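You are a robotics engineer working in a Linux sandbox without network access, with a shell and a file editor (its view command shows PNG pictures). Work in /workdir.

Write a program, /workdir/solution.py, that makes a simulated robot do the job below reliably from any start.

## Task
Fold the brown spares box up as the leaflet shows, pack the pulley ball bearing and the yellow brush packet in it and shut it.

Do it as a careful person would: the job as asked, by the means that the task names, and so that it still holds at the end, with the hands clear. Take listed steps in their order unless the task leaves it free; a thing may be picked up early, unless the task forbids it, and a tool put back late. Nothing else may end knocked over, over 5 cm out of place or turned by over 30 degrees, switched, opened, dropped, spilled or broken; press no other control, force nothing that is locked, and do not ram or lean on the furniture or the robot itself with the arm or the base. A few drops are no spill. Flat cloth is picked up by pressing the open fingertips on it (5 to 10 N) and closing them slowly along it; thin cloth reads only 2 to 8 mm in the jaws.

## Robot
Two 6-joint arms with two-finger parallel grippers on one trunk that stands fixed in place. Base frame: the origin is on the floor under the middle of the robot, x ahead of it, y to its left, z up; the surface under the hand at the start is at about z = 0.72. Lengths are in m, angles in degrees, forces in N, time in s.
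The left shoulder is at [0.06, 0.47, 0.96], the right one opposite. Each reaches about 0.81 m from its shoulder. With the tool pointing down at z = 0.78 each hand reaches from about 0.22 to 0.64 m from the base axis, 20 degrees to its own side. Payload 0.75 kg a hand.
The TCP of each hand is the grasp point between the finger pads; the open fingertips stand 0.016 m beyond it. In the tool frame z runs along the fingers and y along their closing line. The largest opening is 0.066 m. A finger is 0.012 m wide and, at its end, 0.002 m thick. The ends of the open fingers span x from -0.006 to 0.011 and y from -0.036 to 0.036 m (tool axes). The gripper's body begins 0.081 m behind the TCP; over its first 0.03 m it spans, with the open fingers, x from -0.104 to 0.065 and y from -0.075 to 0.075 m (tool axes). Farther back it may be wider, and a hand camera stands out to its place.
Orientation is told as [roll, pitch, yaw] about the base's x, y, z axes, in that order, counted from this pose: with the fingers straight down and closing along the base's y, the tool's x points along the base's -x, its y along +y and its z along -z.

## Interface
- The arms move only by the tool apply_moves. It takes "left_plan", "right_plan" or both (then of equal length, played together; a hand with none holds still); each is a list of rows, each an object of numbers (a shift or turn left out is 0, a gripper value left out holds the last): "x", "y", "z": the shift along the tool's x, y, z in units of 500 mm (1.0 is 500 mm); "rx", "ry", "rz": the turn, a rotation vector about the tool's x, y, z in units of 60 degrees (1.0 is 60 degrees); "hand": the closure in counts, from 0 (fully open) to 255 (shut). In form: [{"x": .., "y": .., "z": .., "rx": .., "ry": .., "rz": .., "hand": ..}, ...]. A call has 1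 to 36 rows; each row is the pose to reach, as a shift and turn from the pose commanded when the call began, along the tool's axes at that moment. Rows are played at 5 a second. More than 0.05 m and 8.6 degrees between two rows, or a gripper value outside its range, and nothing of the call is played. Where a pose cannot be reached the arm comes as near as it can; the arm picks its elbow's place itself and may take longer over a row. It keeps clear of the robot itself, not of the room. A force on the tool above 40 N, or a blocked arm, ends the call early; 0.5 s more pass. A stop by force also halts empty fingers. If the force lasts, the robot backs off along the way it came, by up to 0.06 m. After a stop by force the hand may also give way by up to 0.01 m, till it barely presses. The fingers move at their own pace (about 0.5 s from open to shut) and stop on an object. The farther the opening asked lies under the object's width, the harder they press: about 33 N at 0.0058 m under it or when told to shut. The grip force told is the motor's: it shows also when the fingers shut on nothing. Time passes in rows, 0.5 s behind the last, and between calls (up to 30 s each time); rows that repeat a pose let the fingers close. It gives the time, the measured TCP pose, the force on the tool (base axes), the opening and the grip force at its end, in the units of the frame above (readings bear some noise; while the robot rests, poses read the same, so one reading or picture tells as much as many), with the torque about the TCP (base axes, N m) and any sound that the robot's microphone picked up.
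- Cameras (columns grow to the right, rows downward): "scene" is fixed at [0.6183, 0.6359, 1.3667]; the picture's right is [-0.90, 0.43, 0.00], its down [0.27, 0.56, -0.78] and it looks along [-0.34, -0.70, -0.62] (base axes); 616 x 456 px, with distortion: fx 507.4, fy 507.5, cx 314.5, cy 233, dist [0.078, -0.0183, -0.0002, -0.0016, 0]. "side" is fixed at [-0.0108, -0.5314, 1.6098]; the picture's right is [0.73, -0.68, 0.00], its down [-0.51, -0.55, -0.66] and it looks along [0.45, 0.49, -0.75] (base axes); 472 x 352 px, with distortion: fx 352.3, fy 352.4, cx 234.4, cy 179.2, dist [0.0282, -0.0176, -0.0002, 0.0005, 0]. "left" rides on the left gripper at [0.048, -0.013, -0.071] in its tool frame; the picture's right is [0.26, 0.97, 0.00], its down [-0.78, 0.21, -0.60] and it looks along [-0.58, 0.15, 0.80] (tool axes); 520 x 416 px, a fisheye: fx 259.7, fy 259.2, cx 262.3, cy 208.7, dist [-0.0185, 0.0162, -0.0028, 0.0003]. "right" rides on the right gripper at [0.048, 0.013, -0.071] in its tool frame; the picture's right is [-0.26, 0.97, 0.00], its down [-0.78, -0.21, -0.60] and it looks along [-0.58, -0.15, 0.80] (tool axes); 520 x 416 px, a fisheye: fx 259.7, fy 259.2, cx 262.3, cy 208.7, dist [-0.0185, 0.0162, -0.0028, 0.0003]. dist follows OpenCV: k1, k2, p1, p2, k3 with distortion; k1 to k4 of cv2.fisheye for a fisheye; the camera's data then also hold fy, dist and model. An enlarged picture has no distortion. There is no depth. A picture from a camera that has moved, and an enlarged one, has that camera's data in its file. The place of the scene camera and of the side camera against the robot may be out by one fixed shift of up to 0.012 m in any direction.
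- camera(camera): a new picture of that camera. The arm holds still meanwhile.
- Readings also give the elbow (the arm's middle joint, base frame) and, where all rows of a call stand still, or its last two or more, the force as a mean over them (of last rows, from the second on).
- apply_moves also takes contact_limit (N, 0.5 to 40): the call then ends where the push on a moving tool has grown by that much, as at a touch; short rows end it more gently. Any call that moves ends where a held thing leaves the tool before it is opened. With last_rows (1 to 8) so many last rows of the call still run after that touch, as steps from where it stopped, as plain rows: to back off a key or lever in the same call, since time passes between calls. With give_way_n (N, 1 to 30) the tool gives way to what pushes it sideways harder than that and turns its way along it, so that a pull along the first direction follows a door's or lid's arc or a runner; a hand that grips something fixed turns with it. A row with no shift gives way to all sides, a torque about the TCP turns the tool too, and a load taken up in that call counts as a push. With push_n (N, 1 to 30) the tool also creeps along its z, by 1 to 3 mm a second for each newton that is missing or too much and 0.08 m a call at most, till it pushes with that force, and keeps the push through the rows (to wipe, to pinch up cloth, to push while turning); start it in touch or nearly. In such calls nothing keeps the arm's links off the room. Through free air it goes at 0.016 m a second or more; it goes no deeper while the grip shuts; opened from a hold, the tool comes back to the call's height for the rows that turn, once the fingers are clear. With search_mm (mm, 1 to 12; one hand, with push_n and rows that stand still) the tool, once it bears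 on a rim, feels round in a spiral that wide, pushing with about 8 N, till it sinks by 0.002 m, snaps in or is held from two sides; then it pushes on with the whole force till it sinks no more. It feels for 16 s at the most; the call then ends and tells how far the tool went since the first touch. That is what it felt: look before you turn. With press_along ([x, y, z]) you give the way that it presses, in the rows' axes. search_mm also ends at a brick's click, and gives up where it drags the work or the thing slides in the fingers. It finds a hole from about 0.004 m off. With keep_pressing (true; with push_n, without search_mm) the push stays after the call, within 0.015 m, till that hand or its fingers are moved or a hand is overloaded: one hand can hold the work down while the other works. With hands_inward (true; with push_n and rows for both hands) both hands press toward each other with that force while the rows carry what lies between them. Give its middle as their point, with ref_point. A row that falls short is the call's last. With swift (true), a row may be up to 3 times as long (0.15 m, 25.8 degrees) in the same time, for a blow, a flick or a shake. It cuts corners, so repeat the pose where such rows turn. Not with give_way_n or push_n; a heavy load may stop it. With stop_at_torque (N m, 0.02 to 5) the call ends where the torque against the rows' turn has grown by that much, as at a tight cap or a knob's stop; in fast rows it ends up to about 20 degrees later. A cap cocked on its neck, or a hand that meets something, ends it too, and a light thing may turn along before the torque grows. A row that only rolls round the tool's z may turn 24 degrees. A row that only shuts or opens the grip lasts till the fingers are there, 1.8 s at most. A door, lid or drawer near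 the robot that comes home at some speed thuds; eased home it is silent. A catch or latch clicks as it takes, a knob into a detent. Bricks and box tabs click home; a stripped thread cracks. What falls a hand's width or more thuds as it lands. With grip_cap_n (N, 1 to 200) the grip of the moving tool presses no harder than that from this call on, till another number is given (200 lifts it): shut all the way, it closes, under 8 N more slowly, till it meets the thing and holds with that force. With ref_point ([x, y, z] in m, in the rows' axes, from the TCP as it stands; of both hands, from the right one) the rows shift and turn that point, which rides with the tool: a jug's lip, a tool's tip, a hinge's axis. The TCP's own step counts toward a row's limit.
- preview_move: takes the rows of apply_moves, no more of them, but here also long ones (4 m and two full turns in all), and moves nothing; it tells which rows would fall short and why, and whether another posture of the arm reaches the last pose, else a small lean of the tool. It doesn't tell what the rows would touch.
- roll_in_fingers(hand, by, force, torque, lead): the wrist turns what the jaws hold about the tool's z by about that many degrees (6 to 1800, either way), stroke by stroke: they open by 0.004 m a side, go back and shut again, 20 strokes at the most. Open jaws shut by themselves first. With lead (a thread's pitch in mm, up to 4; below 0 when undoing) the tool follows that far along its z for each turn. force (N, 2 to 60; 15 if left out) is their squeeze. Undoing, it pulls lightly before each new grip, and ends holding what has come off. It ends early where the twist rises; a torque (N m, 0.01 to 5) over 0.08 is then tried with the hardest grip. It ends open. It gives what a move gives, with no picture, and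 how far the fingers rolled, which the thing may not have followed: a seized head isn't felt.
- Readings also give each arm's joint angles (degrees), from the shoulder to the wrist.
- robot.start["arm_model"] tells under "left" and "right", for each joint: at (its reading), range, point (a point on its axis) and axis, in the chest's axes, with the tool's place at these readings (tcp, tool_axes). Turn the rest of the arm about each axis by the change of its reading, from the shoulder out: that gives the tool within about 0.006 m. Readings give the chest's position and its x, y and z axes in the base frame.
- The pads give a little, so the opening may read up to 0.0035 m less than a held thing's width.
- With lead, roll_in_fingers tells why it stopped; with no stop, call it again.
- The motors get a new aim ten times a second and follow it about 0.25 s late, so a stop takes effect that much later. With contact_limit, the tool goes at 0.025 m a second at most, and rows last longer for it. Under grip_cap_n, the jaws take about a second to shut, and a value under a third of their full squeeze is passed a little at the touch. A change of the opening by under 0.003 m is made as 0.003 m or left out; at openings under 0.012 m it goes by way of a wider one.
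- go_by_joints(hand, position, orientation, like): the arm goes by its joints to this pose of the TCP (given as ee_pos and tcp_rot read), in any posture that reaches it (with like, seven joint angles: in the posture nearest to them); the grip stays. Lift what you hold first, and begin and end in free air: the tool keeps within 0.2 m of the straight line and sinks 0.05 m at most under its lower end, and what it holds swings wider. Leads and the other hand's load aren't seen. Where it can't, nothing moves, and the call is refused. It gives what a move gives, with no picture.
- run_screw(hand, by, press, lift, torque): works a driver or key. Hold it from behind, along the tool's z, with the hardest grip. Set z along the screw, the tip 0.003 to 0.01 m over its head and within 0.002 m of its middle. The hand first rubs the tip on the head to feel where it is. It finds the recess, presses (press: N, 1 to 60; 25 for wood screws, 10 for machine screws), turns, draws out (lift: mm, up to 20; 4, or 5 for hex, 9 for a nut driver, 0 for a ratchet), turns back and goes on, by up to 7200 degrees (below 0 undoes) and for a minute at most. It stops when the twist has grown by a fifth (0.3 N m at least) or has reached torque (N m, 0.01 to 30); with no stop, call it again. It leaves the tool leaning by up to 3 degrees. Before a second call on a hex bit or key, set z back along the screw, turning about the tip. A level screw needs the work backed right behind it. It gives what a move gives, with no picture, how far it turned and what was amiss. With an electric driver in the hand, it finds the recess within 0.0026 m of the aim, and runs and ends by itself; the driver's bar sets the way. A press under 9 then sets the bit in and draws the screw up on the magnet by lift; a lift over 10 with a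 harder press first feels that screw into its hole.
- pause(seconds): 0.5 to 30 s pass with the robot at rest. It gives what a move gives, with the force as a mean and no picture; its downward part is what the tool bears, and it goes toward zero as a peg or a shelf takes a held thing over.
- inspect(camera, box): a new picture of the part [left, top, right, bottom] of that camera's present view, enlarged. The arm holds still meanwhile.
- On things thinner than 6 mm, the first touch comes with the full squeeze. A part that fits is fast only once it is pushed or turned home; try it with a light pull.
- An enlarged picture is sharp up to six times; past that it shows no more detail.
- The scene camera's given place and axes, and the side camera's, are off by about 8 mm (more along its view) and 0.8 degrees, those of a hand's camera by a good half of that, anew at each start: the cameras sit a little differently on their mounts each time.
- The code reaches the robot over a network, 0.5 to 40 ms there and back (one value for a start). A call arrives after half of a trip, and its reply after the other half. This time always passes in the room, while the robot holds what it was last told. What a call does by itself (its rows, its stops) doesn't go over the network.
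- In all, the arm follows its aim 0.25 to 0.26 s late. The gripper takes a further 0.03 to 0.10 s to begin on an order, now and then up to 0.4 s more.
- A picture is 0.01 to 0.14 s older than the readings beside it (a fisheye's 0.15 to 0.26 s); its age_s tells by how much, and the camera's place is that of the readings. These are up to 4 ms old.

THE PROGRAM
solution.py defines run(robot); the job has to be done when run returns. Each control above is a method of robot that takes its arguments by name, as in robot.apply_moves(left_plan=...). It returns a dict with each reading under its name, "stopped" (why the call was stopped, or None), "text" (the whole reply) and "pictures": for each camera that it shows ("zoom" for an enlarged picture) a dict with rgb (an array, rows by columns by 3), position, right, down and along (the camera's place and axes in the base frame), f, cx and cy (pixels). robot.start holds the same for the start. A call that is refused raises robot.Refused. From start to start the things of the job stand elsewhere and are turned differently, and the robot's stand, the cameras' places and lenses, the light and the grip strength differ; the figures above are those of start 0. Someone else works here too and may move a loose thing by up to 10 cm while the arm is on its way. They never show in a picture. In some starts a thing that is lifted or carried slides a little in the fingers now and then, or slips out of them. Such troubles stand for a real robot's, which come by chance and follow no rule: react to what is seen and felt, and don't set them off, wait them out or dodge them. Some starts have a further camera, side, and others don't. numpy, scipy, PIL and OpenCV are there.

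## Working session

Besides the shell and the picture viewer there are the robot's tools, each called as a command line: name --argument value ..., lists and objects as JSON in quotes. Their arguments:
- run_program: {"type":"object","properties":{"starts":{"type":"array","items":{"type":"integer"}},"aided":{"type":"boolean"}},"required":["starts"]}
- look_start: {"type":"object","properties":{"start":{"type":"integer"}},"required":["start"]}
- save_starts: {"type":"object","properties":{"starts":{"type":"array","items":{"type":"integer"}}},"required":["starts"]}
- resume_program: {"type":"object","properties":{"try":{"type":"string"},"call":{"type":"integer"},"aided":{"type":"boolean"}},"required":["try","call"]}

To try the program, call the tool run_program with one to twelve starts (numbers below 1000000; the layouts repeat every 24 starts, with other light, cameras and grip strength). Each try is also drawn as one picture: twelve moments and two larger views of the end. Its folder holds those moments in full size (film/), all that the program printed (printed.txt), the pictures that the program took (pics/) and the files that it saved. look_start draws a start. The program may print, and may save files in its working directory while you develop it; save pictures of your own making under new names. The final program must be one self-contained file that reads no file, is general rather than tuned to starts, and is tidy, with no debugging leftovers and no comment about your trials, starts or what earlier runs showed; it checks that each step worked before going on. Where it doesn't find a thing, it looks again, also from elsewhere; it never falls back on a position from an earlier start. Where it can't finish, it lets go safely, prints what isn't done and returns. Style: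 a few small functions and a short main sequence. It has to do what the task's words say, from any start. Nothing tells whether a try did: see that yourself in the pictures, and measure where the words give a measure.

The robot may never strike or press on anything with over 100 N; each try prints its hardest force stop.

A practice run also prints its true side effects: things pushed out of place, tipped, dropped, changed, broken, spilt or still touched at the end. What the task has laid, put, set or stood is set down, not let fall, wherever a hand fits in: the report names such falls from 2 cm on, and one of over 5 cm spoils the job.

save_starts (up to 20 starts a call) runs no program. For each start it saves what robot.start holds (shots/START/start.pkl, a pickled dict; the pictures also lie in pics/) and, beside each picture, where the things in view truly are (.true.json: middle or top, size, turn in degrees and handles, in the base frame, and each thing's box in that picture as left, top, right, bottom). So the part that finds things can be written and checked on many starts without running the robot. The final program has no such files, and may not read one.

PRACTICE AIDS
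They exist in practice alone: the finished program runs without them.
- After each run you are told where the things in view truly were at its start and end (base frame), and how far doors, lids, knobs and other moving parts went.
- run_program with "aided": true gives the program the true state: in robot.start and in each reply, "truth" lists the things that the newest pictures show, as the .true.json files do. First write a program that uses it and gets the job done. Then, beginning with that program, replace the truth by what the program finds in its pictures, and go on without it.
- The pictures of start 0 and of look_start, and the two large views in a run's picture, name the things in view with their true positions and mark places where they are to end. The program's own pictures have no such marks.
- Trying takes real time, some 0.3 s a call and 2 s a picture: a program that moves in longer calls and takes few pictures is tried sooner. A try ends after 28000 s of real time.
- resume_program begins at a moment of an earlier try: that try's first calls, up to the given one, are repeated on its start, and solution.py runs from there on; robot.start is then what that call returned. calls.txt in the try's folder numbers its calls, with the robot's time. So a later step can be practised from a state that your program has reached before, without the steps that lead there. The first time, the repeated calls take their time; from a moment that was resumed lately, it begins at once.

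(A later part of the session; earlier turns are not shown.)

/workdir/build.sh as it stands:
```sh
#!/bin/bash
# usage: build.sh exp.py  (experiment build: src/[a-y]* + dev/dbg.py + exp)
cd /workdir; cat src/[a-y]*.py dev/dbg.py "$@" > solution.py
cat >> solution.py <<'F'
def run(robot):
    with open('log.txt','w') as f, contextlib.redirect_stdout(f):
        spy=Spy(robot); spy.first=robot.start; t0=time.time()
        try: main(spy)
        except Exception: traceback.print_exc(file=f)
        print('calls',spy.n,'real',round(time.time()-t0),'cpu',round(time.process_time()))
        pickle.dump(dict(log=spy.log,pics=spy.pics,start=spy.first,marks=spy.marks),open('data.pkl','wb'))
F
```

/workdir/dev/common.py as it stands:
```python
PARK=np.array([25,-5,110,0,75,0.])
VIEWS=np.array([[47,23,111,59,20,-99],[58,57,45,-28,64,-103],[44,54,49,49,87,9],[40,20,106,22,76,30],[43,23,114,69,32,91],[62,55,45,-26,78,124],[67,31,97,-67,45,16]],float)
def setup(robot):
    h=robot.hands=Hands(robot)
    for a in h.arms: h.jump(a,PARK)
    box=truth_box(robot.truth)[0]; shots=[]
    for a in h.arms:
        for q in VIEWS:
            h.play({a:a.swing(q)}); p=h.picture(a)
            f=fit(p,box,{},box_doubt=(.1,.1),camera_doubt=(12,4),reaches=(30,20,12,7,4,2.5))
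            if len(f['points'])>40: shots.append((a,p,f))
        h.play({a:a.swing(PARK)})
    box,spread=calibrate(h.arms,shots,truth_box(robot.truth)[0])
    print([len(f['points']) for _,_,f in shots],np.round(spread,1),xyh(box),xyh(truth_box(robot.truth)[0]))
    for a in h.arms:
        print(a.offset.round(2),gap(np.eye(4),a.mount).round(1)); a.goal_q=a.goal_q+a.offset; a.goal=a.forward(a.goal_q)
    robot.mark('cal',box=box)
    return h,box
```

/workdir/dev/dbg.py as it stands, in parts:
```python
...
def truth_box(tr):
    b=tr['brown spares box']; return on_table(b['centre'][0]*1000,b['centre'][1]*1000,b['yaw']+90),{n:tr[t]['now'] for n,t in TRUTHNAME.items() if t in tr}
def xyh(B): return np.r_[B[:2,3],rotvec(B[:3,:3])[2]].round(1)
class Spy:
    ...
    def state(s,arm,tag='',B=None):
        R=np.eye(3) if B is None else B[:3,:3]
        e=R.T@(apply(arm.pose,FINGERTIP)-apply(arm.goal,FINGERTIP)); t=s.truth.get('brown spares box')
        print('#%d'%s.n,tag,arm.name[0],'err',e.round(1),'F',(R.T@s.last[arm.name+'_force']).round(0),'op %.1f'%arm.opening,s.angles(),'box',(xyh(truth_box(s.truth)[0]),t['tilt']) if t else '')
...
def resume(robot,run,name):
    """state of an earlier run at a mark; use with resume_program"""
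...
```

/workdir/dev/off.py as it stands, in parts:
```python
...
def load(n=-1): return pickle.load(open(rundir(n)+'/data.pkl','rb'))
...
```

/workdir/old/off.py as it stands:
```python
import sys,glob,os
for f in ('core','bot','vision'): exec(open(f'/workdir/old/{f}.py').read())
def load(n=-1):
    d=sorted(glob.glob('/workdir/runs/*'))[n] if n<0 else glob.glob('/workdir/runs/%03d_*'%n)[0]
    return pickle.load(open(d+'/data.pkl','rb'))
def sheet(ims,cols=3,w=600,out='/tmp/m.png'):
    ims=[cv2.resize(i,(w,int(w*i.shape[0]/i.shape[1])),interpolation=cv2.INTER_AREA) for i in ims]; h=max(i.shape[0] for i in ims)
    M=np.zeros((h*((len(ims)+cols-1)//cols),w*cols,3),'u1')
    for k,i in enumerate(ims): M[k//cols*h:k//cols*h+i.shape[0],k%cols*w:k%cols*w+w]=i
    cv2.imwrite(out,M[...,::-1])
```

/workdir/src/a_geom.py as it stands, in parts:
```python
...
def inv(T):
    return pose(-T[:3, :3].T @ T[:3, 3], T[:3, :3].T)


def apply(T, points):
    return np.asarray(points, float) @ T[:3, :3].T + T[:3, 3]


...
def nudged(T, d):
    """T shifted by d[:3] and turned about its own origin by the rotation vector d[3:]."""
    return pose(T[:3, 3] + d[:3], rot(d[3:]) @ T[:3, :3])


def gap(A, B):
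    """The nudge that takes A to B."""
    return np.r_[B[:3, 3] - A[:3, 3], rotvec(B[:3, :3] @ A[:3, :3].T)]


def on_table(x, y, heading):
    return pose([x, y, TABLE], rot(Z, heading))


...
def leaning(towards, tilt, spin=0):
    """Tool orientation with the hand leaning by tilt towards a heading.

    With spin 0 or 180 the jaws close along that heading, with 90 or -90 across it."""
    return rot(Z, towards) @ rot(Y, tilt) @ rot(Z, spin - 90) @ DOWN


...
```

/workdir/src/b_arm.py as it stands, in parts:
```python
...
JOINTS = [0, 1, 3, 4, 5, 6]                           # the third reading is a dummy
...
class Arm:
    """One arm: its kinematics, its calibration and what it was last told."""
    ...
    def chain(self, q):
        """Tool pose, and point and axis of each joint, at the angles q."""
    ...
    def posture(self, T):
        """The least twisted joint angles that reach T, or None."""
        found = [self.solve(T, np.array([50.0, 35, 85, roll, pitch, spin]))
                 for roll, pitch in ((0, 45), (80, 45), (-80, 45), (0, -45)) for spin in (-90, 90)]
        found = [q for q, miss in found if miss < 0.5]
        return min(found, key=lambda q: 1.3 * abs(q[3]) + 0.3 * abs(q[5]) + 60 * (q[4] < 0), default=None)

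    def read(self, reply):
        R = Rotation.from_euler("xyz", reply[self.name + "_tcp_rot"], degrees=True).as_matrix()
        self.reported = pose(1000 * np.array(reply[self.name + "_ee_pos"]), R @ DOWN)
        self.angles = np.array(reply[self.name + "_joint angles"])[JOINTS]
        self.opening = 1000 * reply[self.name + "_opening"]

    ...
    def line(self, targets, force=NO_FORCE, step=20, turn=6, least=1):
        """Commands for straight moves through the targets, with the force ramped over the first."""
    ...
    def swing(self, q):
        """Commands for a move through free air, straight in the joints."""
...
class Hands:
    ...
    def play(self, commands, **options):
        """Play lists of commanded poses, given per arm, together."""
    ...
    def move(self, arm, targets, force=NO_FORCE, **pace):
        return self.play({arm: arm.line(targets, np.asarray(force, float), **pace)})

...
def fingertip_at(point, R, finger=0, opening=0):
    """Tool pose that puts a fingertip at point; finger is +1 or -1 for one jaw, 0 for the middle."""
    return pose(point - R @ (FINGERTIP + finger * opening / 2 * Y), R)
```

```bash
cd /workdir && cat dev/e5.py dev/e6.py dev/off.py dev/clear.py dev/layouts.py
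```

```text
def arrive(h,goals):
    """swing to poses together"""
    h.play({a:a.swing(a.posture(T)) for a,T in goals.items()})
def up(T,d): return nudged(T,np.r_[0,0,d,0,0,0])
def hold_pose(box,uv,towards,tilt=35,spin=90): return box@fingertip_at(np.array([*uv,3+7*np.sin(np.radians(tilt))]),leaning(towards,tilt,spin))
def press(h,a,T,f=15):
    h.play({a:a.line([up(T,8)])+a.line(up(T,-0.5),step=3)+a.line(up(T,-0.5),-f*Z,least=3)})
def release(h,a,d=60):
    T=a.goal; h.play({a:a.line(T,least=2)+a.line(up(T,6),step=3)+a.line(up(T,d))})
def fold(robot,h,W,K,w,spin,ends,tilt=40,op=50):
    R=leaning(0,tilt,spin); fg=1 if spin==0 else -1
    tip=lambda x,z: K@fingertip_at(np.array([x,0,z]),R,fg,op); vec=lambda x,z: K[:3,:3]@[x,0,z]; st=lambda t: robot.state(W,t,K)
    h.move(W,tip(w+6,10)); st('above')
    h.move(W,tip(w+6,0),step=3); st('land')
    h.move(W,tip(w,0),vec(-8,0),least=6); st('push')
    where=lambda: apply(inv(K)@W.pose,FINGERTIP+fg*op/2*Y)
    for a in range(10,51,10):
        x,z=arc(w,a); h.move(W,tip(x,z+HALF),vec(*np.add(arc(-9,a),arc(4,a+90))),least=6); p=where(); st('rise %d %s %.0f'%(a,p.round(1),np.degrees(np.arctan2(p[2]-HALF,p[0]))))
    h.move(W,[tip(*arc(w+8,a)),tip(w+14,20),tip(w+14,4)],least=4); st('out')
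    robot.zoom('scene',K[:3,3],250); h.picture(W)
    def on_arc(a):
        x,z=arc(w,a); b=np.radians(max(90-tilt,a)); x,z=x-8*np.cos(b),z-8*np.sin(b)
        return tip(x+HALF*np.sin(np.radians(a)),max(3,z+HALF-HALF*np.cos(np.radians(a))))
    force=lambda a: vec(*arc(4,a+90))
    assert truth_box(robot.truth)[1][W.name+' side']>12
    h.move(W,on_arc(10),step=4); st('under'); a0=10
    for end,dwell in ends:
        h.play({W:sum((W.line(on_arc(a),force(a)) for a in np.arange(a0,end+1,5)),[])}); p=where(); st('arc %d %s'%(end,p.round(1)))
        if dwell: robot.pause(seconds=dwell); st('dwell')
        h.play({W:sum((W.line(on_arc(a)) for a in np.arange(end,49,-10)),[])+W.line(tip(w+6,25))}); st('back'); a0=50; robot.pause(seconds=5); st('later')
    h.picture(W); h.move(W,tip(w+20,80))
def main(robot):
    h,m=resume(robot,13,'cal'); box=m['box']; L,R=h.arms
    for a in h.arms: a.jaws=0
    for s,W,H,spin,ends in((1,L,R,0,((70,0),(90,0),(105,0),(120,0),(120,5),(130,0))),(-1,R,L,180,((130,0),))):
        K=box@pose([0,81.5*s,0],rot(Z,90*s)); Th=hold_pose(box,(0,0),-80*s); W.jaws=50; H.jaws=0
        arrive(h,{H:up(Th,60),W:K@fingertip_at(np.array([50,0,70]),leaning(0,40,spin),1 if spin==0 else -1,50)})
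        press(h,H,Th); robot.state(H,'hold',K)
        fold(robot,h,W,K,39.1,spin,ends)
        release(h,H); robot.state(H,'free',K)
    h.play({a:a.swing(PARK) for a in h.arms}); robot.zoom('scene',box[:3,3],350); robot.state(L)
    robot.mark('sides',box=box)
def arrive(h,goals):
    """swing to poses together"""
    h.play({a:a.swing(a.posture(T)) for a,T in goals.items()})
def up(T,d): return nudged(T,np.r_[0,0,d,0,0,0])
def hold_pose(box,uv,towards,tilt=35,spin=90): return box@fingertip_at(np.array([*uv,3+7*np.sin(np.radians(tilt))]),leaning(towards,tilt,spin))
def press(h,a,T,f=15):
    h.play({a:a.line([up(T,8)])+a.line(up(T,-0.5),step=3)+a.line(up(T,-0.5),-f*Z,least=3)})
def release(h,a,d=60):
    T=a.goal; h.play({a:a.line(T,least=2)+a.line(up(T,6),step=3)+a.line(up(T,d))})
def fold(robot,h,W,K,w,spin,ends,tilt=40,op=50):
    R=leaning(0,tilt,spin); fg=1 if spin==0 else -1
    tip=lambda x,z: K@fingertip_at(np.array([x,0,z]),R,fg,op); vec=lambda x,z: K[:3,:3]@[x,0,z]; st=lambda t: robot.state(W,t,K)
    h.move(W,tip(w+6,10)); st('above')
    h.move(W,tip(w+6,0),step=3); st('land')
    h.move(W,tip(w,0),vec(-8,0),least=6); st('push')
    where=lambda: apply(inv(K)@W.pose,FINGERTIP+fg*op/2*Y)
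    for a in range(10,51,10):
        x,z=arc(w,a); h.move(W,tip(x,z+HALF),vec(*np.add(arc(-9,a),arc(4,a+90))),least=6); p=where(); st('rise %d %s %.0f'%(a,p.round(1),np.degrees(np.arctan2(p[2]-HALF,p[0]))))
    h.move(W,[tip(*arc(w+8,a)),tip(w+14,20),tip(w+14,4)],least=4); st('out')
    pass
    def on_arc(a):
        x,z=arc(w,a); b=np.radians(max(90-tilt,a)); x,z=x-8*np.cos(b),z-8*np.sin(b)
        return tip(x+HALF*np.sin(np.radians(a)),max(3,z+HALF-HALF*np.cos(np.radians(a))))
    force=lambda a: vec(*arc(4,a+90))
    h.move(W,on_arc(10),step=4); st('under'); a0=10
    for end,dwell in ends:
        h.play({W:sum((W.line(on_arc(a),force(a)) for a in np.arange(a0,end+1,10)),[])}); p=where(); st('arc %d %s'%(end,p.round(1)))
        if dwell>0: robot.pause(seconds=dwell); st('dwell')
        if dwell<0: h.move(W,[tip(-w+8,12),tip(-6,12)]); h.move(W,tip(-6,7),[0,0,-20],least=5); st('crease'); h.move(W,tip(-6,12),least=3); h.move(W,tip(-w+8,12))
        h.play({W:sum((W.line(on_arc(a)) for a in np.arange(end,19,-10)),[])+W.line(tip(w+6,5))}); st('back'); a0=20
    h.picture(W); h.move(W,tip(w+20,80))
def main(robot):
    h,m=resume(robot,13,'cal'); box=m['box']; L,R=h.arms
    for s,W,H,spin,ends in((-1,R,L,180,((90,0),(90,0),(90,20),(130,0),(150,0),(170,0),(170,20),(180,0),(170,-1))),):
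        K=box@pose([168,77*s,0],rot(Z,90*s)); Th=hold_pose(box,(160,5),-100*s,40); W.jaws=50; H.jaws=0
        arrive(h,{H:up(Th,60),W:K@fingertip_at(np.array([50,0,70]),leaning(0,40,spin),1 if spin==0 else -1,50)})
        press(h,H,Th); robot.state(H,'hold',K)
        fold(robot,h,W,K,31.6,spin,ends)
        release(h,H); robot.state(H,'free',K)
import sys,glob,os,pickle,json,time
for f in sorted(glob.glob('/workdir/src/[a-y]*.py'))+['/workdir/dev/dbg.py']: exec(compile(open(f).read(),f,'exec'))
def rundir(n=-1): return sorted(glob.glob('/workdir/runs/*'))[n] if n<0 else glob.glob('/workdir/runs/%03d_*'%n)[0]
def load(n=-1): return pickle.load(open(rundir(n)+'/data.pkl','rb'))
def start(s): return pickle.load(open(f'/workdir/shots/{s}/start.pkl','rb'))
def sheet(ims,cols=3,w=600,out='/tmp/m.png'):
    ims=[cv2.resize(i,(w,int(w*i.shape[0]/i.shape[1])),interpolation=cv2.INTER_AREA if i.shape[1]>w else cv2.INTER_CUBIC) for i in ims]; h=max(i.shape[0] for i in ims)
    M=np.zeros((h*((len(ims)+cols-1)//cols),w*cols,3),'u1')
    for k,i in enumerate(ims): M[k//cols*h:k//cols*h+i.shape[0],k%cols*w:k%cols*w+w]=i
    cv2.imwrite(out,M[...,::-1])
def overlay(pic,C,ang,f=None,k=2):
    im=cv2.resize(pic['rgb'],None,fx=k,fy=k,interpolation=cv2.INTER_CUBIC); F=panel_frames(ang)
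    for u in anyproject(pic,C,placed(F[OWNER],SPOTS)): cv2.circle(im,tuple(((u+.5)*k).astype(int).clip(-9999,9999).tolist()),1,(255,255,255),-1)
    if f:
        for u in f['pixels']: cv2.circle(im,tuple(((u+.5)*k).astype(int).tolist()),2,(0,255,0),-1)
    return im
from scipy.spatial import cKDTree
def _box(x,y,z,d=8):
    g=np.stack(np.meshgrid(*[np.linspace(a,b,max(2,int((b-a)/d)+2)) for a,b in(x,y,z)],indexing='ij'),-1); m=np.ones(g.shape[:3],bool); m[1:-1,1:-1,1:-1]=False; return g[m]
def hand_cloud(name,op):
    s=-1 if name=='left' else 1
    F=[]
    for sg in(1,-1):
        for d in np.arange(0,98,4.):
            for x in np.linspace(max(-4-.32*d,-27),min(8+.3*d,27),5):
                for y in(min(.1*d,7),min(2+.36*d,25)): F.append([x,sg*(op/2+y),16-d])
    a=np.linspace(0,6.28,14); W=[[36*np.cos(t),36*np.sin(t),z] for t in a for z in np.arange(-225,-149,12)]
    return np.array(F),np.vstack([_box((-22,22),(-75,75),(-111,-81)),_box((-45,12),(-24,24),(-150,-111)),_box((-122,-45),(-24,24),(-152,-102)),_box((20,65),(s*13-12,s*13+12),(-108,-78)),W])
_C={}
def cloud(arm,q,op):
    k=(arm.name,round(op))
    if k not in _C: _C[k]=hand_cloud(arm.name,op)
    T,p,_=arm.chain(q); F,Bd=_C[k]; d=unit(p[2]-p[4]); e1=unit(np.cross(d,Z)); e2=np.cross(d,e1)
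    fore=np.array([p[4]+d*l+30*(np.cos(t)*e1+np.sin(t)*e2) for l in range(0,200,25) for t in np.linspace(0,6.28,8)])
    return apply(T,F),np.vstack([apply(T,Bd),fore])
def card_cloud(B,ang,names=None):
    Fr=panel_frames(ang); out=[]
    for i,n in enumerate(PANELS):
        P=apply(Fr[i],SPOTS[OWNER==i]) if (OWNER==i).any() else np.zeros((0,3))
        if names is None or n in names: out.append(P[P[:,2]>5])
    return apply(B,np.vstack(out))
def dist(A,Bc): return cKDTree(A).query(Bc)[0].min() if len(A) and len(Bc) else 999
def platform(P): return np.hypot(np.maximum(P[:,0]-190,0),np.maximum(P[:,2]-835,0)).min()
def margin(arm,q): return min((q-arm.limits[0]).min(),(arm.limits[1]-q).min())
exec(open('/workdir/dev/off.py').read())
ims=[]; U=np.full((560,500,3),255,'u1')
px=lambda P:np.round(np.c_[250-np.asarray(P)[:,1]*500,480-np.asarray(P)[:,0]*500]).astype('i4')
def rect(t): 
    c=np.array(t['centre']); s=t['size']; return apply(pose(c,rot(Z,t['yaw'])),[[a*s[0]/2,b*s[1]/2,0] for a,b in((1,1),(1,-1),(-1,-1),(-1,1))])
ALL={}
for s in range(24):
    tr={}
    for f in glob.glob(f'shots/{s}/pics/*.true.json'):
        for t in json.load(open(f))['things']: tr[t['name'].replace('brown spares box ','')]=t
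    ALL[s]=tr
    im=np.full((480,500,3),255,'u1')
    for g in np.arange(0,1,.1): cv2.polylines(im,[px([[g,-.5],[g,.5]]),px([[0,g-.5],[1,g-.5]])],0,(225,225,225))
    cv2.polylines(im,[px([[.19,-.5],[.19,.5]])],0,(0,0,0))
    B,_=truth_box(tr)
    for n,(_,_,_,poly) in PANELS.items(): cv2.polylines(im,[px(apply(B,np.c_[np.array(poly)/1000,np.zeros(len(poly))]))],1,(160,100,20))
    for n,t in tr.items():
        if 'size' in t and 'centre' in t and n!='brown spares box':
            col={'l':(0,0,255),'p':(255,0,0),'y':(200,200,0)}.get(n[0],(0,200,0))
            cv2.polylines(im,[px(rect(t))],1,col,2); cv2.polylines(U,[px(rect(t))],1,col,1)
    cv2.putText(im,str(s),(5,400),0,1,(0,0,0),2); ims.append(im[20:420])
for g in np.arange(0,1,.1): cv2.polylines(U,[px([[g,-.5],[g,.5]]),px([[0,g-.5],[1,g-.5]])],0,(200,200,200))
pickle.dump(ALL,open('dev/all.pkl','wb'))
sheet(ims+[U[20:420]],5,380)
print({n for tr in ALL.values() for n in tr})
```

```bash
cd /workdir && python -c "
import pickle
A=pickle.load(open('dev/all.pkl','rb'))
for k,v in A[0].items(): print(k,v)
"; ls start0/pics shots/0 shots/0/pics pics; cat runs/017_start3/printed.txt | head -20; ls runs/017_start3; tail -30 runs/016_start3/log.txt
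```

```text
brown spares box {'name': 'brown spares box', 'centre': [0.343, 0.021, 0.721], 'size': [0.163, 0.123, 0.003], 'yaw': -81.0, 'tilt': 0, 'foot_top_z': [0.72, 0.723], 'box': [62, -15, 221, 116]}
pulley ball bearing {'name': 'pulley ball bearing', 'centre': [0.32, 0.235, 0.731], 'size': [0.052, 0.052, 0.022], 'yaw': -49.0, 'tilt': 0, 'foot_top_z': [0.72, 0.742], 'box': [301, 40, 353, 89]}
inside {'name': 'brown spares box inside', 'top': [0.344, 0.021, 0.723], 'size': [0.136, 0.086], 'yaw': -81.0}
yellow brush packet {'name': 'yellow brush packet', 'centre': [0.394, -0.184, 0.731], 'size': [0.056, 0.038, 0.022], 'yaw': -34.0, 'tilt': 0, 'foot_top_z': [0.72, 0.742], 'box': [8, 51, 52, 113]}
right side {'name': 'brown spares box right side', 'centre': [0.359, -0.079, 0.721], 'moves': 'turns', 'axis': [-0.99, -0.16, 0.0], 'pivot': [0.356, -0.06, 0.721], 'now': 0.0, 'shut_open': [90.0, 0.0], 'box': [42, 3, 121, 112]}
right back ear {'name': 'brown spares box right back ear', 'centre': [0.439, -0.066, 0.721], 'handles': [[0.454, -0.059, 0.721]], 'moves': 'turns', 'axis': [0.16, -0.99, 0.0], 'pivot': [0.417, -0.07, 0.721], 'now': 0.0, 'shut_open': [90.0, 0.0], 'box': [71, 94, 105, 134]}
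left back ear {'name': 'brown spares box left back ear', 'centre': [0.406, 0.133, 0.721], 'handles': [[0.423, 0.128, 0.721]], 'moves': 'turns', 'axis': [0.16, -0.99, 0.0], 'pivot': [0.383, 0.131, 0.721], 'now': 0.0, 'shut_open': [90.0, 0.0], 'box': [210, 90, 239, 127]}
right front ear {'name': 'brown spares box right front ear', 'centre': [0.278, -0.092, 0.721], 'handles': [[0.259, -0.091, 0.721]], 'moves': 'turns', 'axis': [-0.16, 0.99, 0.0], 'pivot': [0.302, -0.089, 0.721], 'now': -0.0, 'shut_open': [90.0, 0.0], 'box': [56, -27, 108, 29]}
left side {'name': 'brown spares box left side', 'centre': [0.326, 0.12, 0.721], 'moves': 'turns', 'axis': [0.99, 0.16, 0.0], 'pivot': [0.329, 0.101, 0.721], 'now': 0.0, 'shut_open': [90.0, 0.0], 'box': [202, -4, 248, 95]}
right lid wing {'name': 'brown spares box right lid wing', 'centre': [0.515, -0.043, 0.721], 'handles': [[0.525, -0.05, 0.721]], 'moves': 'turns', 'axis': [-0.99, -0.16, 0.0], 'pivot': [0.511, -0.029, 0.721], 'now': 0.0, 'shut_open': [90.0, 0.0], 'box': [88, 128, 117, 185]}
left lid wing {'name': 'brown spares box left lid wing', 'centre': [0.485, 0.137, 0.721], 'handles': [[0.492, 0.147, 0.721]], 'moves': 'turns', 'axis': [0.99, 0.16, 0.0], 'pivot': [0.485, 0.122, 0.721], 'now': 0.0, 'shut_open': [90.0, 0.0], 'box': [204, 127, 230, 193]}
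back wall {'name': 'brown spares box back wall', 'centre': [0.423, 0.034, 0.721], 'moves': 'turns', 'axis': [0.16, -0.99, 0.0], 'pivot': [0.403, 0.031, 0.721], 'now': -0.0, 'shut_open': [90.0, 0.0], 'box': [91, 84, 212, 136]}
left front ear {'name': 'brown spares box left front ear', 'centre': [0.245, 0.107, 0.721], 'handles': [[0.228, 0.096, 0.721]], 'moves': 'turns', 'axis': [-0.16, 0.99, 0.0], 'pivot': [0.269, 0.111, 0.721], 'now': -0.0, 'shut_open': [90.0, 0.0], 'box': [212, -42, 249, 0]}
front wall {'name': 'brown spares box front wall', 'centre': [0.262, 0.007, 0.721], 'moves': 'turns', 'axis': [-0.16, 0.99, 0.0], 'pivot': [0.282, 0.01, 0.721], 'now': -0.0, 'shut_open': [90.0, 0.0], 'box': [72, -44, 221, 29]}
lid {'name': 'brown spares box lid', 'centre': [0.498, 0.046, 0.721], 'moves': 'turns', 'axis': [0.16, -0.99, 0.0], 'pivot': [0.442, 0.037, 0.721], 'now': -0.0, 'shut_open': [90.0, 0.0], 'box': [97, 115, 211, 200]}
wall top {'name': 'brown spares box wall top', 'centre': [0.24, 0.003, 0.721], 'moves': 'turns', 'axis': [-0.16, 0.99, 0.0], 'pivot': [0.243, 0.004, 0.721], 'now': -0.0, 'shut_open': [90.0, 0.0], 'box': [86, -47, 216, -4]}
pics:

shots/0:
pics
start.pkl

shots/0/pics:
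000_left.json
000_left.png
000_left.true.json
000_right.json
000_right.png
000_right.true.json
000_scene.json
000_scene.png
000_scene.true.json
000_side.json
000_side.png
000_side.true.json

start0/pics:
000_left.json
000_left.png
000_right.json
000_right.png
000_scene.json
000_scene.png
000_side.json
000_side.png
calls.txt
data.pkl
film
film.png
log.txt
pics
printed.txt
solution.py
#70 later l err [ 1.2  1.2 -1.2] F [-5. -5. -5.] op 50.0 LS=27 box (array([324., -32.,  -2.]), 0)
#71 arc 120 [-19.2   8.8  28.6] l err [-4.9  9.1 -0.6] F [7. 6. 4.] op 50.0 LS=27 box (array([324., -32.,  -2.]), 0)
#72 back l err [-0.5  0.  -1.4] F [-6. -8. -8.] op 50.0 LS=27 box (array([324., -32.,  -2.]), 0)
#73 later l err [-0.5  0.  -1.4] F [-5. -5. -7.] op 50.0 LS=27 box (array([324., -32.,  -2.]), 0)
#74 arc 120 [-19.6   9.7  27.7] l err [-5.3 10.1 -1.5] F [7. 6. 6.] op 50.0 LS=27 box (array([324., -32.,  -2.]), 0)
#75 dwell l err [-5.3 10.1 -1.5] F [4. 5. 4.] op 50.0 LS=27 box (array([324., -32.,  -2.]), 0)
#76 back l err [ 0.4 -0.7 -1.1] F [-7. -7. -8.] op 50.0 LS=26 box (array([324., -32.,  -2.]), 0)
#77 later l err [ 0.4 -0.7 -1.1] F [-5. -6. -6.] op 50.0 LS=26 box (array([324., -32.,  -2.]), 0)
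#78 arc 130 [-22.8   7.9  23.5] l err [-4.   8.1 -2.8] F [7. 6. 5.] op 50.0 LS=26 box (array([325., -32.,  -2.]), 0)
#79 back l err [-0.8  1.5 -1. ] F [-8. -6. -8.] op 50.0 LS=26 box (array([325., -32.,  -2.]), 0)
#80 later l err [-0.8  1.5 -1. ] F [-6. -6. -7.] op 50.0 LS=26 box (array([325., -32.,  -2.]), 0)
#84 free r err [-0.4  0.3 -2.3] F [ 6. -7. -7.] op 0.0 LS=26 box (array([325., -32.,  -2.]), 0)
#86 hold l err [ 0.4 -1.7 -1.5] F [-5. -4. 20.] op 0.0 LS=26 box (array([325., -32.,  -2.]), 0)
#87 above r err [ 0.5 -0.3 -0.6] F [ 4. -4.  6.] op 50.0 LS=26 box (array([325., -32.,  -2.]), 0)
#88 land r err [0.2 0.6 2.1] F [12. -8. 20.] op 49.6 LS=26 box (array([325., -32.,  -2.]), 0)
#89 push r err [0.4 3.2 2.2] F [20. -6. 14.] op 50.5 LS=26 box (array([325., -32.,  -2.]), 0)
#90 rise 10 [38.3 -1.5  8.2] 10 r err [-0.3 -1.6 -0.1] F [ 9.  3. -9.] op 51.1 LS=26 RS=6 box (array([325., -32.,  -2.]), 0)
#91 rise 20 [37.1 -1.4 12.7] 17 r err [ 0.3 -1.4 -2.3] F [  9.   6. -11.] op 51.1 LS=26 RS=13 box (array([325., -32.,  -2.]), 0)
#92 rise 30 [36.3 -1.4 16.2] 22 r err [ 2.3 -1.3 -5.1] F [13.  1. -9.] op 51.5 LS=26 RS=18 box (array([325., -32.,  -2.]), 0)
#93 rise 40 [32.7 -1.4 22.9] 33 r err [ 2.6 -1.3 -3.9] F [16.  2. -4.] op 51.5 LS=26 RS=28 box (array([325., -32.,  -2.]), 0)
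#94 rise 50 [28.5 -1.  28.4] 43 r err [ 3.3 -0.9 -3.2] F [17. -2. -1.] op 50.9 LS=26 RS=39 box (array([325., -32.,  -2.]), 0)
#95 out r err [ 0.5 -1.1 -1. ] F [ 3. -5.  6.] op 50.0 LS=26 RS=14 box (array([325., -32.,  -2.]), 0)
#99 under r err [ 7.   5.4 -0.6] F [12. -7. 11.] op 49.8 LS=26 RS=14 box (array([325., -32.,  -2.]), 0)
#100 arc 130 [-19.2  -1.7  24.5] r err [-0.5 -1.6 -1.9] F [10. -5.  7.] op 50.2 LS=26 RS=134 box (array([325., -32.,  -2.]), 0)
#101 back r err [ 0.7 -1.6 -0.9] F [-5.  6. -7.] op 50.0 LS=26 RS=68 RFE=-1 RBE=-1 box (array([325., -32.,  -2.]), 0)
#102 later r err [ 0.7 -1.6 -0.9] F [-5.  5. -8.] op 50.0 LS=26 RS=68 RFE=-1 RBE=-1 box (array([325., -32.,  -2.]), 0)
#106 free l err [-0.7 -2.2 -3.4] F [10.  8. -7.] op 0.0 LS=26 RS=68 RFE=-1 RBE=-1 box (array([325., -32.,  -2.]), 0)
#108  l err [ 0.3 -0.5  1.9] F [10. -4.  1.] op 0.0 LS=26 RS=68 RFE=-1 RBE=-1 box (array([325., -32.,  -2.]), 0)
MARK sides call 108
calls 108 real 184 cpu 1
```

View /workdir/start0/pics/000_scene.png

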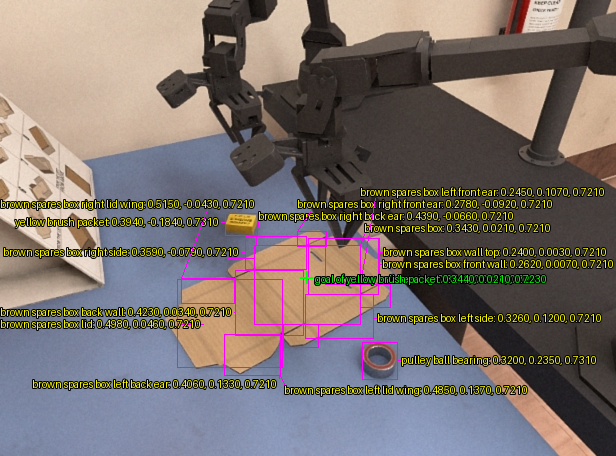

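```bash
cd /workdir && for r in runs/*; do echo $r $(ls $r/pics | wc -l); done; ls runs/003_start1/pics runs/004_start1/pics | head -70; ls pics old
```

```text
runs/003_start1 18
runs/004_start1 10
runs/005_start3 94
runs/006_start16 16
runs/007_start10 30
runs/008_start19 28
runs/009_start19 28
runs/010_start2 20
runs/011_start19 20
runs/012_start3 10
runs/013_start3 52
runs/014_start3 4
runs/015_start3 24
runs/016_start3 14
runs/017_start3 2
runs/003_start1/pics:
000_left.json
000_left.png
000_right.json
000_right.png
000_scene.json
000_scene.png
000_side.json
000_side.png
001_zoom.json
001_zoom.png
002_zoom.json
002_zoom.png
003_zoom.json
003_zoom.png
004_zoom.json
004_zoom.png
005_zoom.json
005_zoom.png

runs/004_start1/pics:
000_left.json
000_left.png
000_right.json
000_right.png
000_scene.json
000_scene.png
000_side.json
000_side.png
008_left.json
008_left.png
old:
bot.py
core.py
e1.py
e2.py
e3.py
off.py
vision.py

pics:
```

```bash
cd /workdir && cat mont.py; python mont.py /tmp/m.png 3 640 runs/003_start1/pics/00[1-5]_zoom.png runs/004_start1/pics/008_left.png
```

```text
import sys
from PIL import Image, ImageDraw
def mont(files,out,cols=3,w=None):
    ims=[Image.open(f).convert('RGB') for f in files]
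    if w is None: w=max(i.width for i in ims)
    ims=[i.resize((w,int(i.height*w/i.width)),Image.LANCZOS) for i in ims]
    h=max(i.height for i in ims)
    rows=(len(ims)+cols-1)//cols
    M=Image.new('RGB',(w*cols,h*rows))
    for k,(i,f) in enumerate(zip(ims,files)):
        d=ImageDraw.Draw(i); d.rectangle([0,0,min(w,7*len(f[-30:])),12],fill=(0,0,0)); d.text((2,0),f[-30:],fill=(255,255,0))
        M.paste(i,((k%cols)*w,(k//cols)*h))
    M.save(out)
if __name__=='__main__':
    mont(sys.argv[4:],sys.argv[1],int(sys.argv[2]),int(sys.argv[3]) or None)
```

View /tmp/m.png

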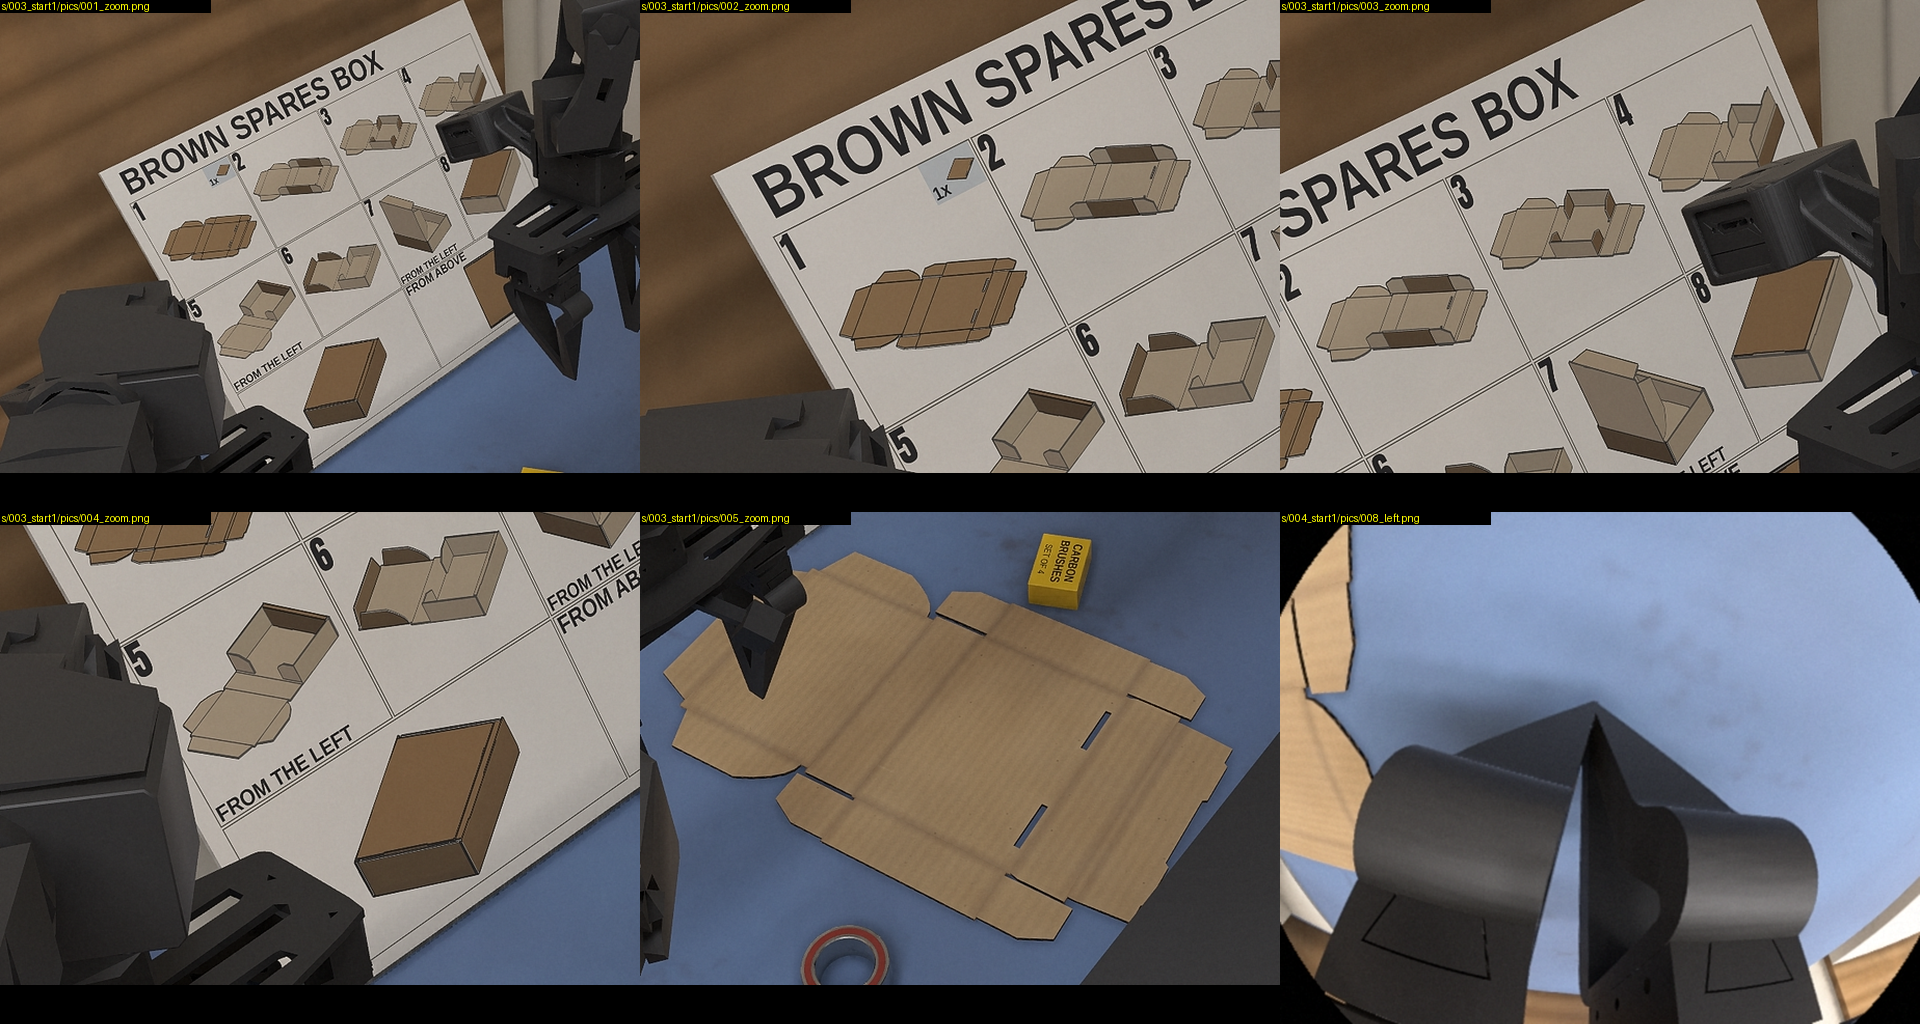

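```bash
cd /workdir && cat > dev/e7.py <<'E'
def arrive(h,goals): h.play({a:a.swing(a.posture(T)) for a,T in goals.items()})
def up(T,d): return nudged(T,np.r_[0,0,d,0,0,0])
def hold_pose(box,uv,towards,tilt=35,spin=90): return box@fingertip_at(np.array([*uv,3+7*np.sin(np.radians(tilt))]),leaning(towards,tilt,spin))
def press(h,Ts,f=15): h.play({a:a.line([up(T,8)])+a.line(up(T,-0.5),step=3)+a.line(up(T,-0.5),-f*Z,least=3) for a,T in Ts.items()})
def release(h,arms,d=60):
    h.play({a:(lambda T:a.line(T,least=2)+a.line(up(T,6),step=3)+a.line(up(T,d)))(a.goal) for a in arms})
def main(robot):
    h,m=resume(robot,13,'cal'); box=m['box']; L,R=h.arms
    for n in('pulley ball bearing','yellow brush packet'): print(robot.truth[n])
    fix=box@inv(truth_box(robot.truth)[0]); now=lambda: fix@truth_box(robot.truth)[0]
    # one hand, open jaws, upright
    R.jaws=66; T=now()@fingertip_at(np.array([0,0,3.]),leaning(0,0,0))
    arrive(h,{R:up(T,50)}); press(h,{R:T},8); robot.state(R,'pressed')
    T=nudged(T,np.r_[30,0,0,0,0,0]); h.move(R,T,-8*Z,step=5); robot.state(R,'x+30')
    T=nudged(T,np.r_[0,-20,0,0,0,0]); h.move(R,T,-8*Z,step=5); robot.state(R,'y-20')
    T=nudged(T,np.r_[0,0,0,0,0,20]); h.move(R,T,-8*Z,turn=3); robot.state(R,'turn 20'); print(R.angles+R.offset-R.goal_q)
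    release(h,[R]); robot.state(R,'free'); h.play({R:R.swing(PARK)})
    # two hands
    for goal in((370,0,25),(380,0,55),(380,0,90),(380,0,45),(360,0,0)):
        B=now(); G=on_table(*goal); L.jaws=R.jaws=0
        pts={R:np.array([-20,0,7.]),L:np.array([150,30,7.])}; Rs={R:leaning(-100,35,90),L:leaning(100,35,90)}
        at=lambda a,B: fingertip_at(apply(B,pts[a]),Rs[a])
        arrive(h,{a:up(at(a,B),30) for a in pts}); press(h,{a:at(a,B) for a in pts},7)
        d=gap(B,G); n=int(max(np.linalg.norm(d[:3])/8,abs(d[5])/3))+1
        h.play({a:sum((a.line(up(at(a,nudged(B,d*k/n)),-.5),-7*Z) for k in range(1,n+1)),[]) for a in pts})
        for a in pts: robot.state(a,str(goal))
        release(h,pts,30); print(xyh(now()))
E
./build.sh dev/common.py dev/e7.py
```

```text
(no output)
```

resume_program --try "013_start3" --call 46 --aided true

```text
start 3: the program ran to its end; ended at 149 s after 27 calls; force stops 0; side effects: none; picture: runs/018_start3/film.png
truly, at the start (base frame, m): brown spares box middle [0.324, -0.033, 0.721], turned -92.0 degrees; pulley ball bearing middle [0.393, 0.183, 0.731], turned 169.0 degrees; brown spares box inside top [0.325, -0.033, 0.723], turned -92.0 degrees; yellow brush packet middle [0.416, -0.233, 0.731], turned -55.0 degrees; brown spares box right back ear middle [0.401, -0.136, 0.721], turned to 0.0 degrees (shut 90.0, open 0.0); brown spares box right side middle [0.32, -0.134, 0.721], turned to 0.0 degrees (shut 90.0, open 0.0); brown spares box right lid wing middle [0.48, -0.129, 0.721], turned to 0.0 degrees (shut 90.0, open 0.0); brown spares box left side middle [0.327, 0.068, 0.721], turned to 0.0 degrees (shut 90.0, open 0.0); brown spares box right front ear middle [0.238, -0.131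, 0.721], turned to -0.0 degrees (shut 90.0, open 0.0); brown spares box left back ear middle [0.407, 0.065, 0.721], turned to 0.0 degrees (shut 90.0, open 0.0); brown spares box back wall middle [0.405, -0.035, 0.721], turned to -0.0 degrees (shut 90.0, open 0.0); brown spares box left front ear middle [0.244, 0.071, 0.721], turned to -0.0 degrees (shut 90.0, open 0.0); brown spares box lid middle [0.481, -0.038, 0.721], turned to -0.0 degrees (shut 90.0, open 0.0); brown spares box left lid wing middle [0.486, 0.053, 0.721], turned to 0.0 degrees (shut 90.0, open 0.0); brown spares box front wall middle [0.242, -0.03, 0.721], turned to -0.0 degrees (shut 90.0, open 0.0); brown spares box wall top middle [0.219, -0.03, 0.721], turned to -0.0 degrees (shut 90.0, open 0.0)
truly, at the end (base frame, m): brown spares box middle [0.376, -0.007, 0.721], turned -71.0 degrees; pulley ball bearing middle [0.308, 0.195, 0.731], turned 169.0 degrees; brown spares box inside top [0.378, -0.007, 0.723], turned -71.0 degrees; yellow brush packet middle [0.416, -0.233, 0.731], turned -55.0 degrees; brown spares box lid middle [0.525, 0.044, 0.722], turned to -0.0 degrees (shut 90.0, open 0.0); brown spares box front wall middle [0.299, -0.034, 0.722], turned to 0.2 degrees (shut 90.0, open 0.0); brown spares box back wall middle [0.453, 0.019, 0.722], turned to 0.0 degrees (shut 90.0, open 0.0); brown spares box wall top middle [0.278, -0.042, 0.722], turned to -0.0 degrees (shut 90.0, open 0.0); brown spares box lid flap middle [0.592, 0.068, 0.722], turned to 0.5 degrees (shut 90.0, open 0.0); brown spares box inner wall middle [0.257, -0.049, 0.722], turned to -0.0 degrees (shut 90.0, open 0.0); brown spares box left lid wing middle [0.497, 0.131, 0.722], turned to 0.3 degrees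 (shut 90.0, open 0.0); brown spares box right lid wing middle [0.557, -0.041, 0.722], turned to 0.4 degrees (shut 90.0, open 0.0); brown spares box left side middle [0.343, 0.088, 0.722], turned to 0.3 degrees (shut 90.0, open 0.0); brown spares box left front ear middle [0.265, 0.061, 0.722], turned to 0.0 degrees (shut 90.0, open 0.0); brown spares box right side middle [0.41, -0.103, 0.722], turned to 0.4 degrees (shut 90.0, open 0.0); brown spares box left back ear middle [0.419, 0.114, 0.722], turned to 0.4 degrees (shut 90.0, open 0.0)
truly, parts that move: brown spares box right back ear turns from 90 (shut) to 0 (open) degrees: 0 at the start, 0 to 0.4 on the way, 0.4 at the end; brown spares box right side turns from 90 (shut) to 0 (open) degrees: 0 at the start, 0 to 0.4 on the way, 0.4 at the end; brown spares box right lid wing turns from 90 (shut) to 0 (open) degrees: 0 at the start, 0 to 0.4 on the way, 0.4 at the end; brown spares box left side turns from 90 (shut) to 0 (open) degrees: 0 at the start, 0 to 0.3 on the way, 0.3 at the end; brown spares box right front ear turns from 90 (shut) to 0 (open) degrees: -0 at the start, -0 to -0 on the way, 0 at the end; brown spares box left back ear turns from 90 (shut) to 0 (open) degrees: 0 at the start, 0 to 0.4 on the way, 0.4 at the end; brown spares box back wall turns from 90 (shut) to 0 (open) degrees: -0 at the start, -0 to 0.1 on the way, 0 at the end; brown spares box left front ear turns from 90 (shut) to 0 (open) degrees: -0 at the start, -0 to -0 on the way, 0 at the end
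```

```bash
cd /workdir && cat $(ls -d runs/* | tail -1)/log.txt
```

```text
{'name': 'pulley ball bearing', 'centre': [0.393, 0.183, 0.731], 'size': [0.052, 0.052, 0.022], 'yaw': 169.0, 'tilt': 0, 'foot_top_z': [0.72, 0.742]}
{'name': 'yellow brush packet', 'centre': [0.416, -0.233, 0.731], 'size': [0.056, 0.038, 0.022], 'yaw': -55.0, 'tilt': 0, 'foot_top_z': [0.72, 0.742]}
#48 pressed r err [1.  2.8 1. ] F [ 4.  6. 13.] op 65.9  box (array([324., -33.,  -2.]), 0)
#49 x+30 r err [-12.9   6.8   1. ] F [-10.  -9.  13.] op 65.4  box (array([339., -28.,  -1.]), 0)
#50 y-20 r err [-8.   7.3  1. ] F [ 6. 12.  3.] op 65.9  box (array([345., -47.,  -1.]), 0)
#51 turn 20 r err [-1.9 -1.6  1.1] F [-1. -2.  5.] op 65.7  box (array([347., -46.,   0.]), 0)
[-0.02748325 -0.42972772  0.63346056  0.29630258 -0.02797699  0.25632608]
#52 free r err [ 0.1  0.2 -2.8] F [ 1.  1. -7.] op 65.9  box (array([347., -46.,   0.]), 0)
#56 (370, 0, 25) r err [-3.7  1.1 -0. ] F [-6. -7. 15.] op 0.0 flap=0 box (array([370.,  -4.,  11.]), 0)
#56 (370, 0, 25) l err [-5.5 -4.7 -1.7] F [10. -8.  0.] op 0.0 flap=0 box (array([370.,  -4.,  11.]), 0)
[366.5  -3.   11.2]
#60 (380, 0, 55) r err [-17.   10.3   0.4] F [-10.  -5.  13.] op 0.0 flap=0 box (array([373.,   1.,  17.]), 0)
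#60 (380, 0, 55) l err [-1.2  3.  -4.7] F [10. -5. -5.] op 0.0 flap=0 box (array([373.,   1.,  17.]), 0)
[376.5  -1.9  17.2]
#64 (380, 0, 90) r err [-14.    8.8   0.3] F [-10.  -7.  14.] op 0.0 flap=0 box (array([386.,   0.,  25.]), 0)
#64 (380, 0, 90) l err [ 1.8  5.1 -3.9] F [ 9. -4. -5.] op 0.0 flap=0 box (array([386.,   0.,  25.]), 0)
[387.5  -0.9  25.2]
#68 (380, 0, 45) r err [-2.   1.7  0.4] F [ 4.  6. -0.] op 0.0 flap=0 box (array([385.,  -2.,  30.]), 0)
#68 (380, 0, 45) l err [ 0.5 -0.2 -1.1] F [11. -7. -2.] op 0.0 flap=0 box (array([385.,  -2.,  30.]), 0)
[381.5  -1.9  30.2]
#72 (360, 0, 0) r err [ 15.9 -11.3  -0.1] F [8. 1. 2.] op 0.0 flap=0 box (array([383.,  -8.,  21.]), 0)
#72 (360, 0, 0) l err [10.6 15.6 -1.4] F [-11.  13.  12.] op 0.0 flap=0 box (array([383.,  -8.,  21.]), 0)
[372.5  -6.9  19.2]
calls 73 real 87 cpu 1
```

```bash
cd /workdir && cat > /tmp/reg.py <<'E'
exec(open('/workdir/dev/off.py').read())
rows=[]
for n in (12,13,14,15,16,17,18):
    d=load(n); arms={k:Arm(d['start'],k) for k in('left','right')}; prev={}
    for e in d['log']:
        if e.get('plan') and 'left_joint angles' in e and e['call']=='apply_moves':
            for k,a in arms.items():
                q,drift,bias,F=e['plan'][k]
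                if k in prev and np.allclose(prev[k],q): continue
                prev[k]=q
                m=np.array(e[k+'_joint angles'])[JOINTS]; T,P,A=a.chain(q)
                if np.abs(F).sum()>0 or T[2,3]<745: continue
                rows.append((n,m-q-bias,drift,(np.cross(A,P[4]-P)@-Z)/1000,(np.cross(A,T[:3,3]-T[:3,2]*100-P)@-Z)/1000))
print(len(rows))
E_=np.array([r[1] for r in rows]);D=np.array([r[2] for r in rows]);S=np.array([r[3] for r in rows]);S2=np.array([r[4] for r in rows])
for j in range(6):
    A=np.c_[D[:,j],S[:,j],S2[:,j],np.ones(len(D))]; c=np.linalg.lstsq(A,E_[:,j],rcond=None)[0]; print(j,c.round(2),E_[:,j].std().round(2),(E_[:,j]-A@c).std().round(2))
E
python /tmp/reg.py
```

```text
89
0 [-0.07  0.    0.   -0.  ] 0.23 0.22
1 [-0.12 -6.37  6.93 -0.44] 0.22 0.17
2 [-0.03 -5.89  6.82 -0.39] 0.23 0.21
3 [  -0.02 1341.59    0.58   -0.14] 0.35 0.35
4 [-0.   -0.   -0.7  -0.05] 0.2 0.2
5 [   -0.02 -3475.71 -1583.77     0.1 ] 0.4 0.4
```

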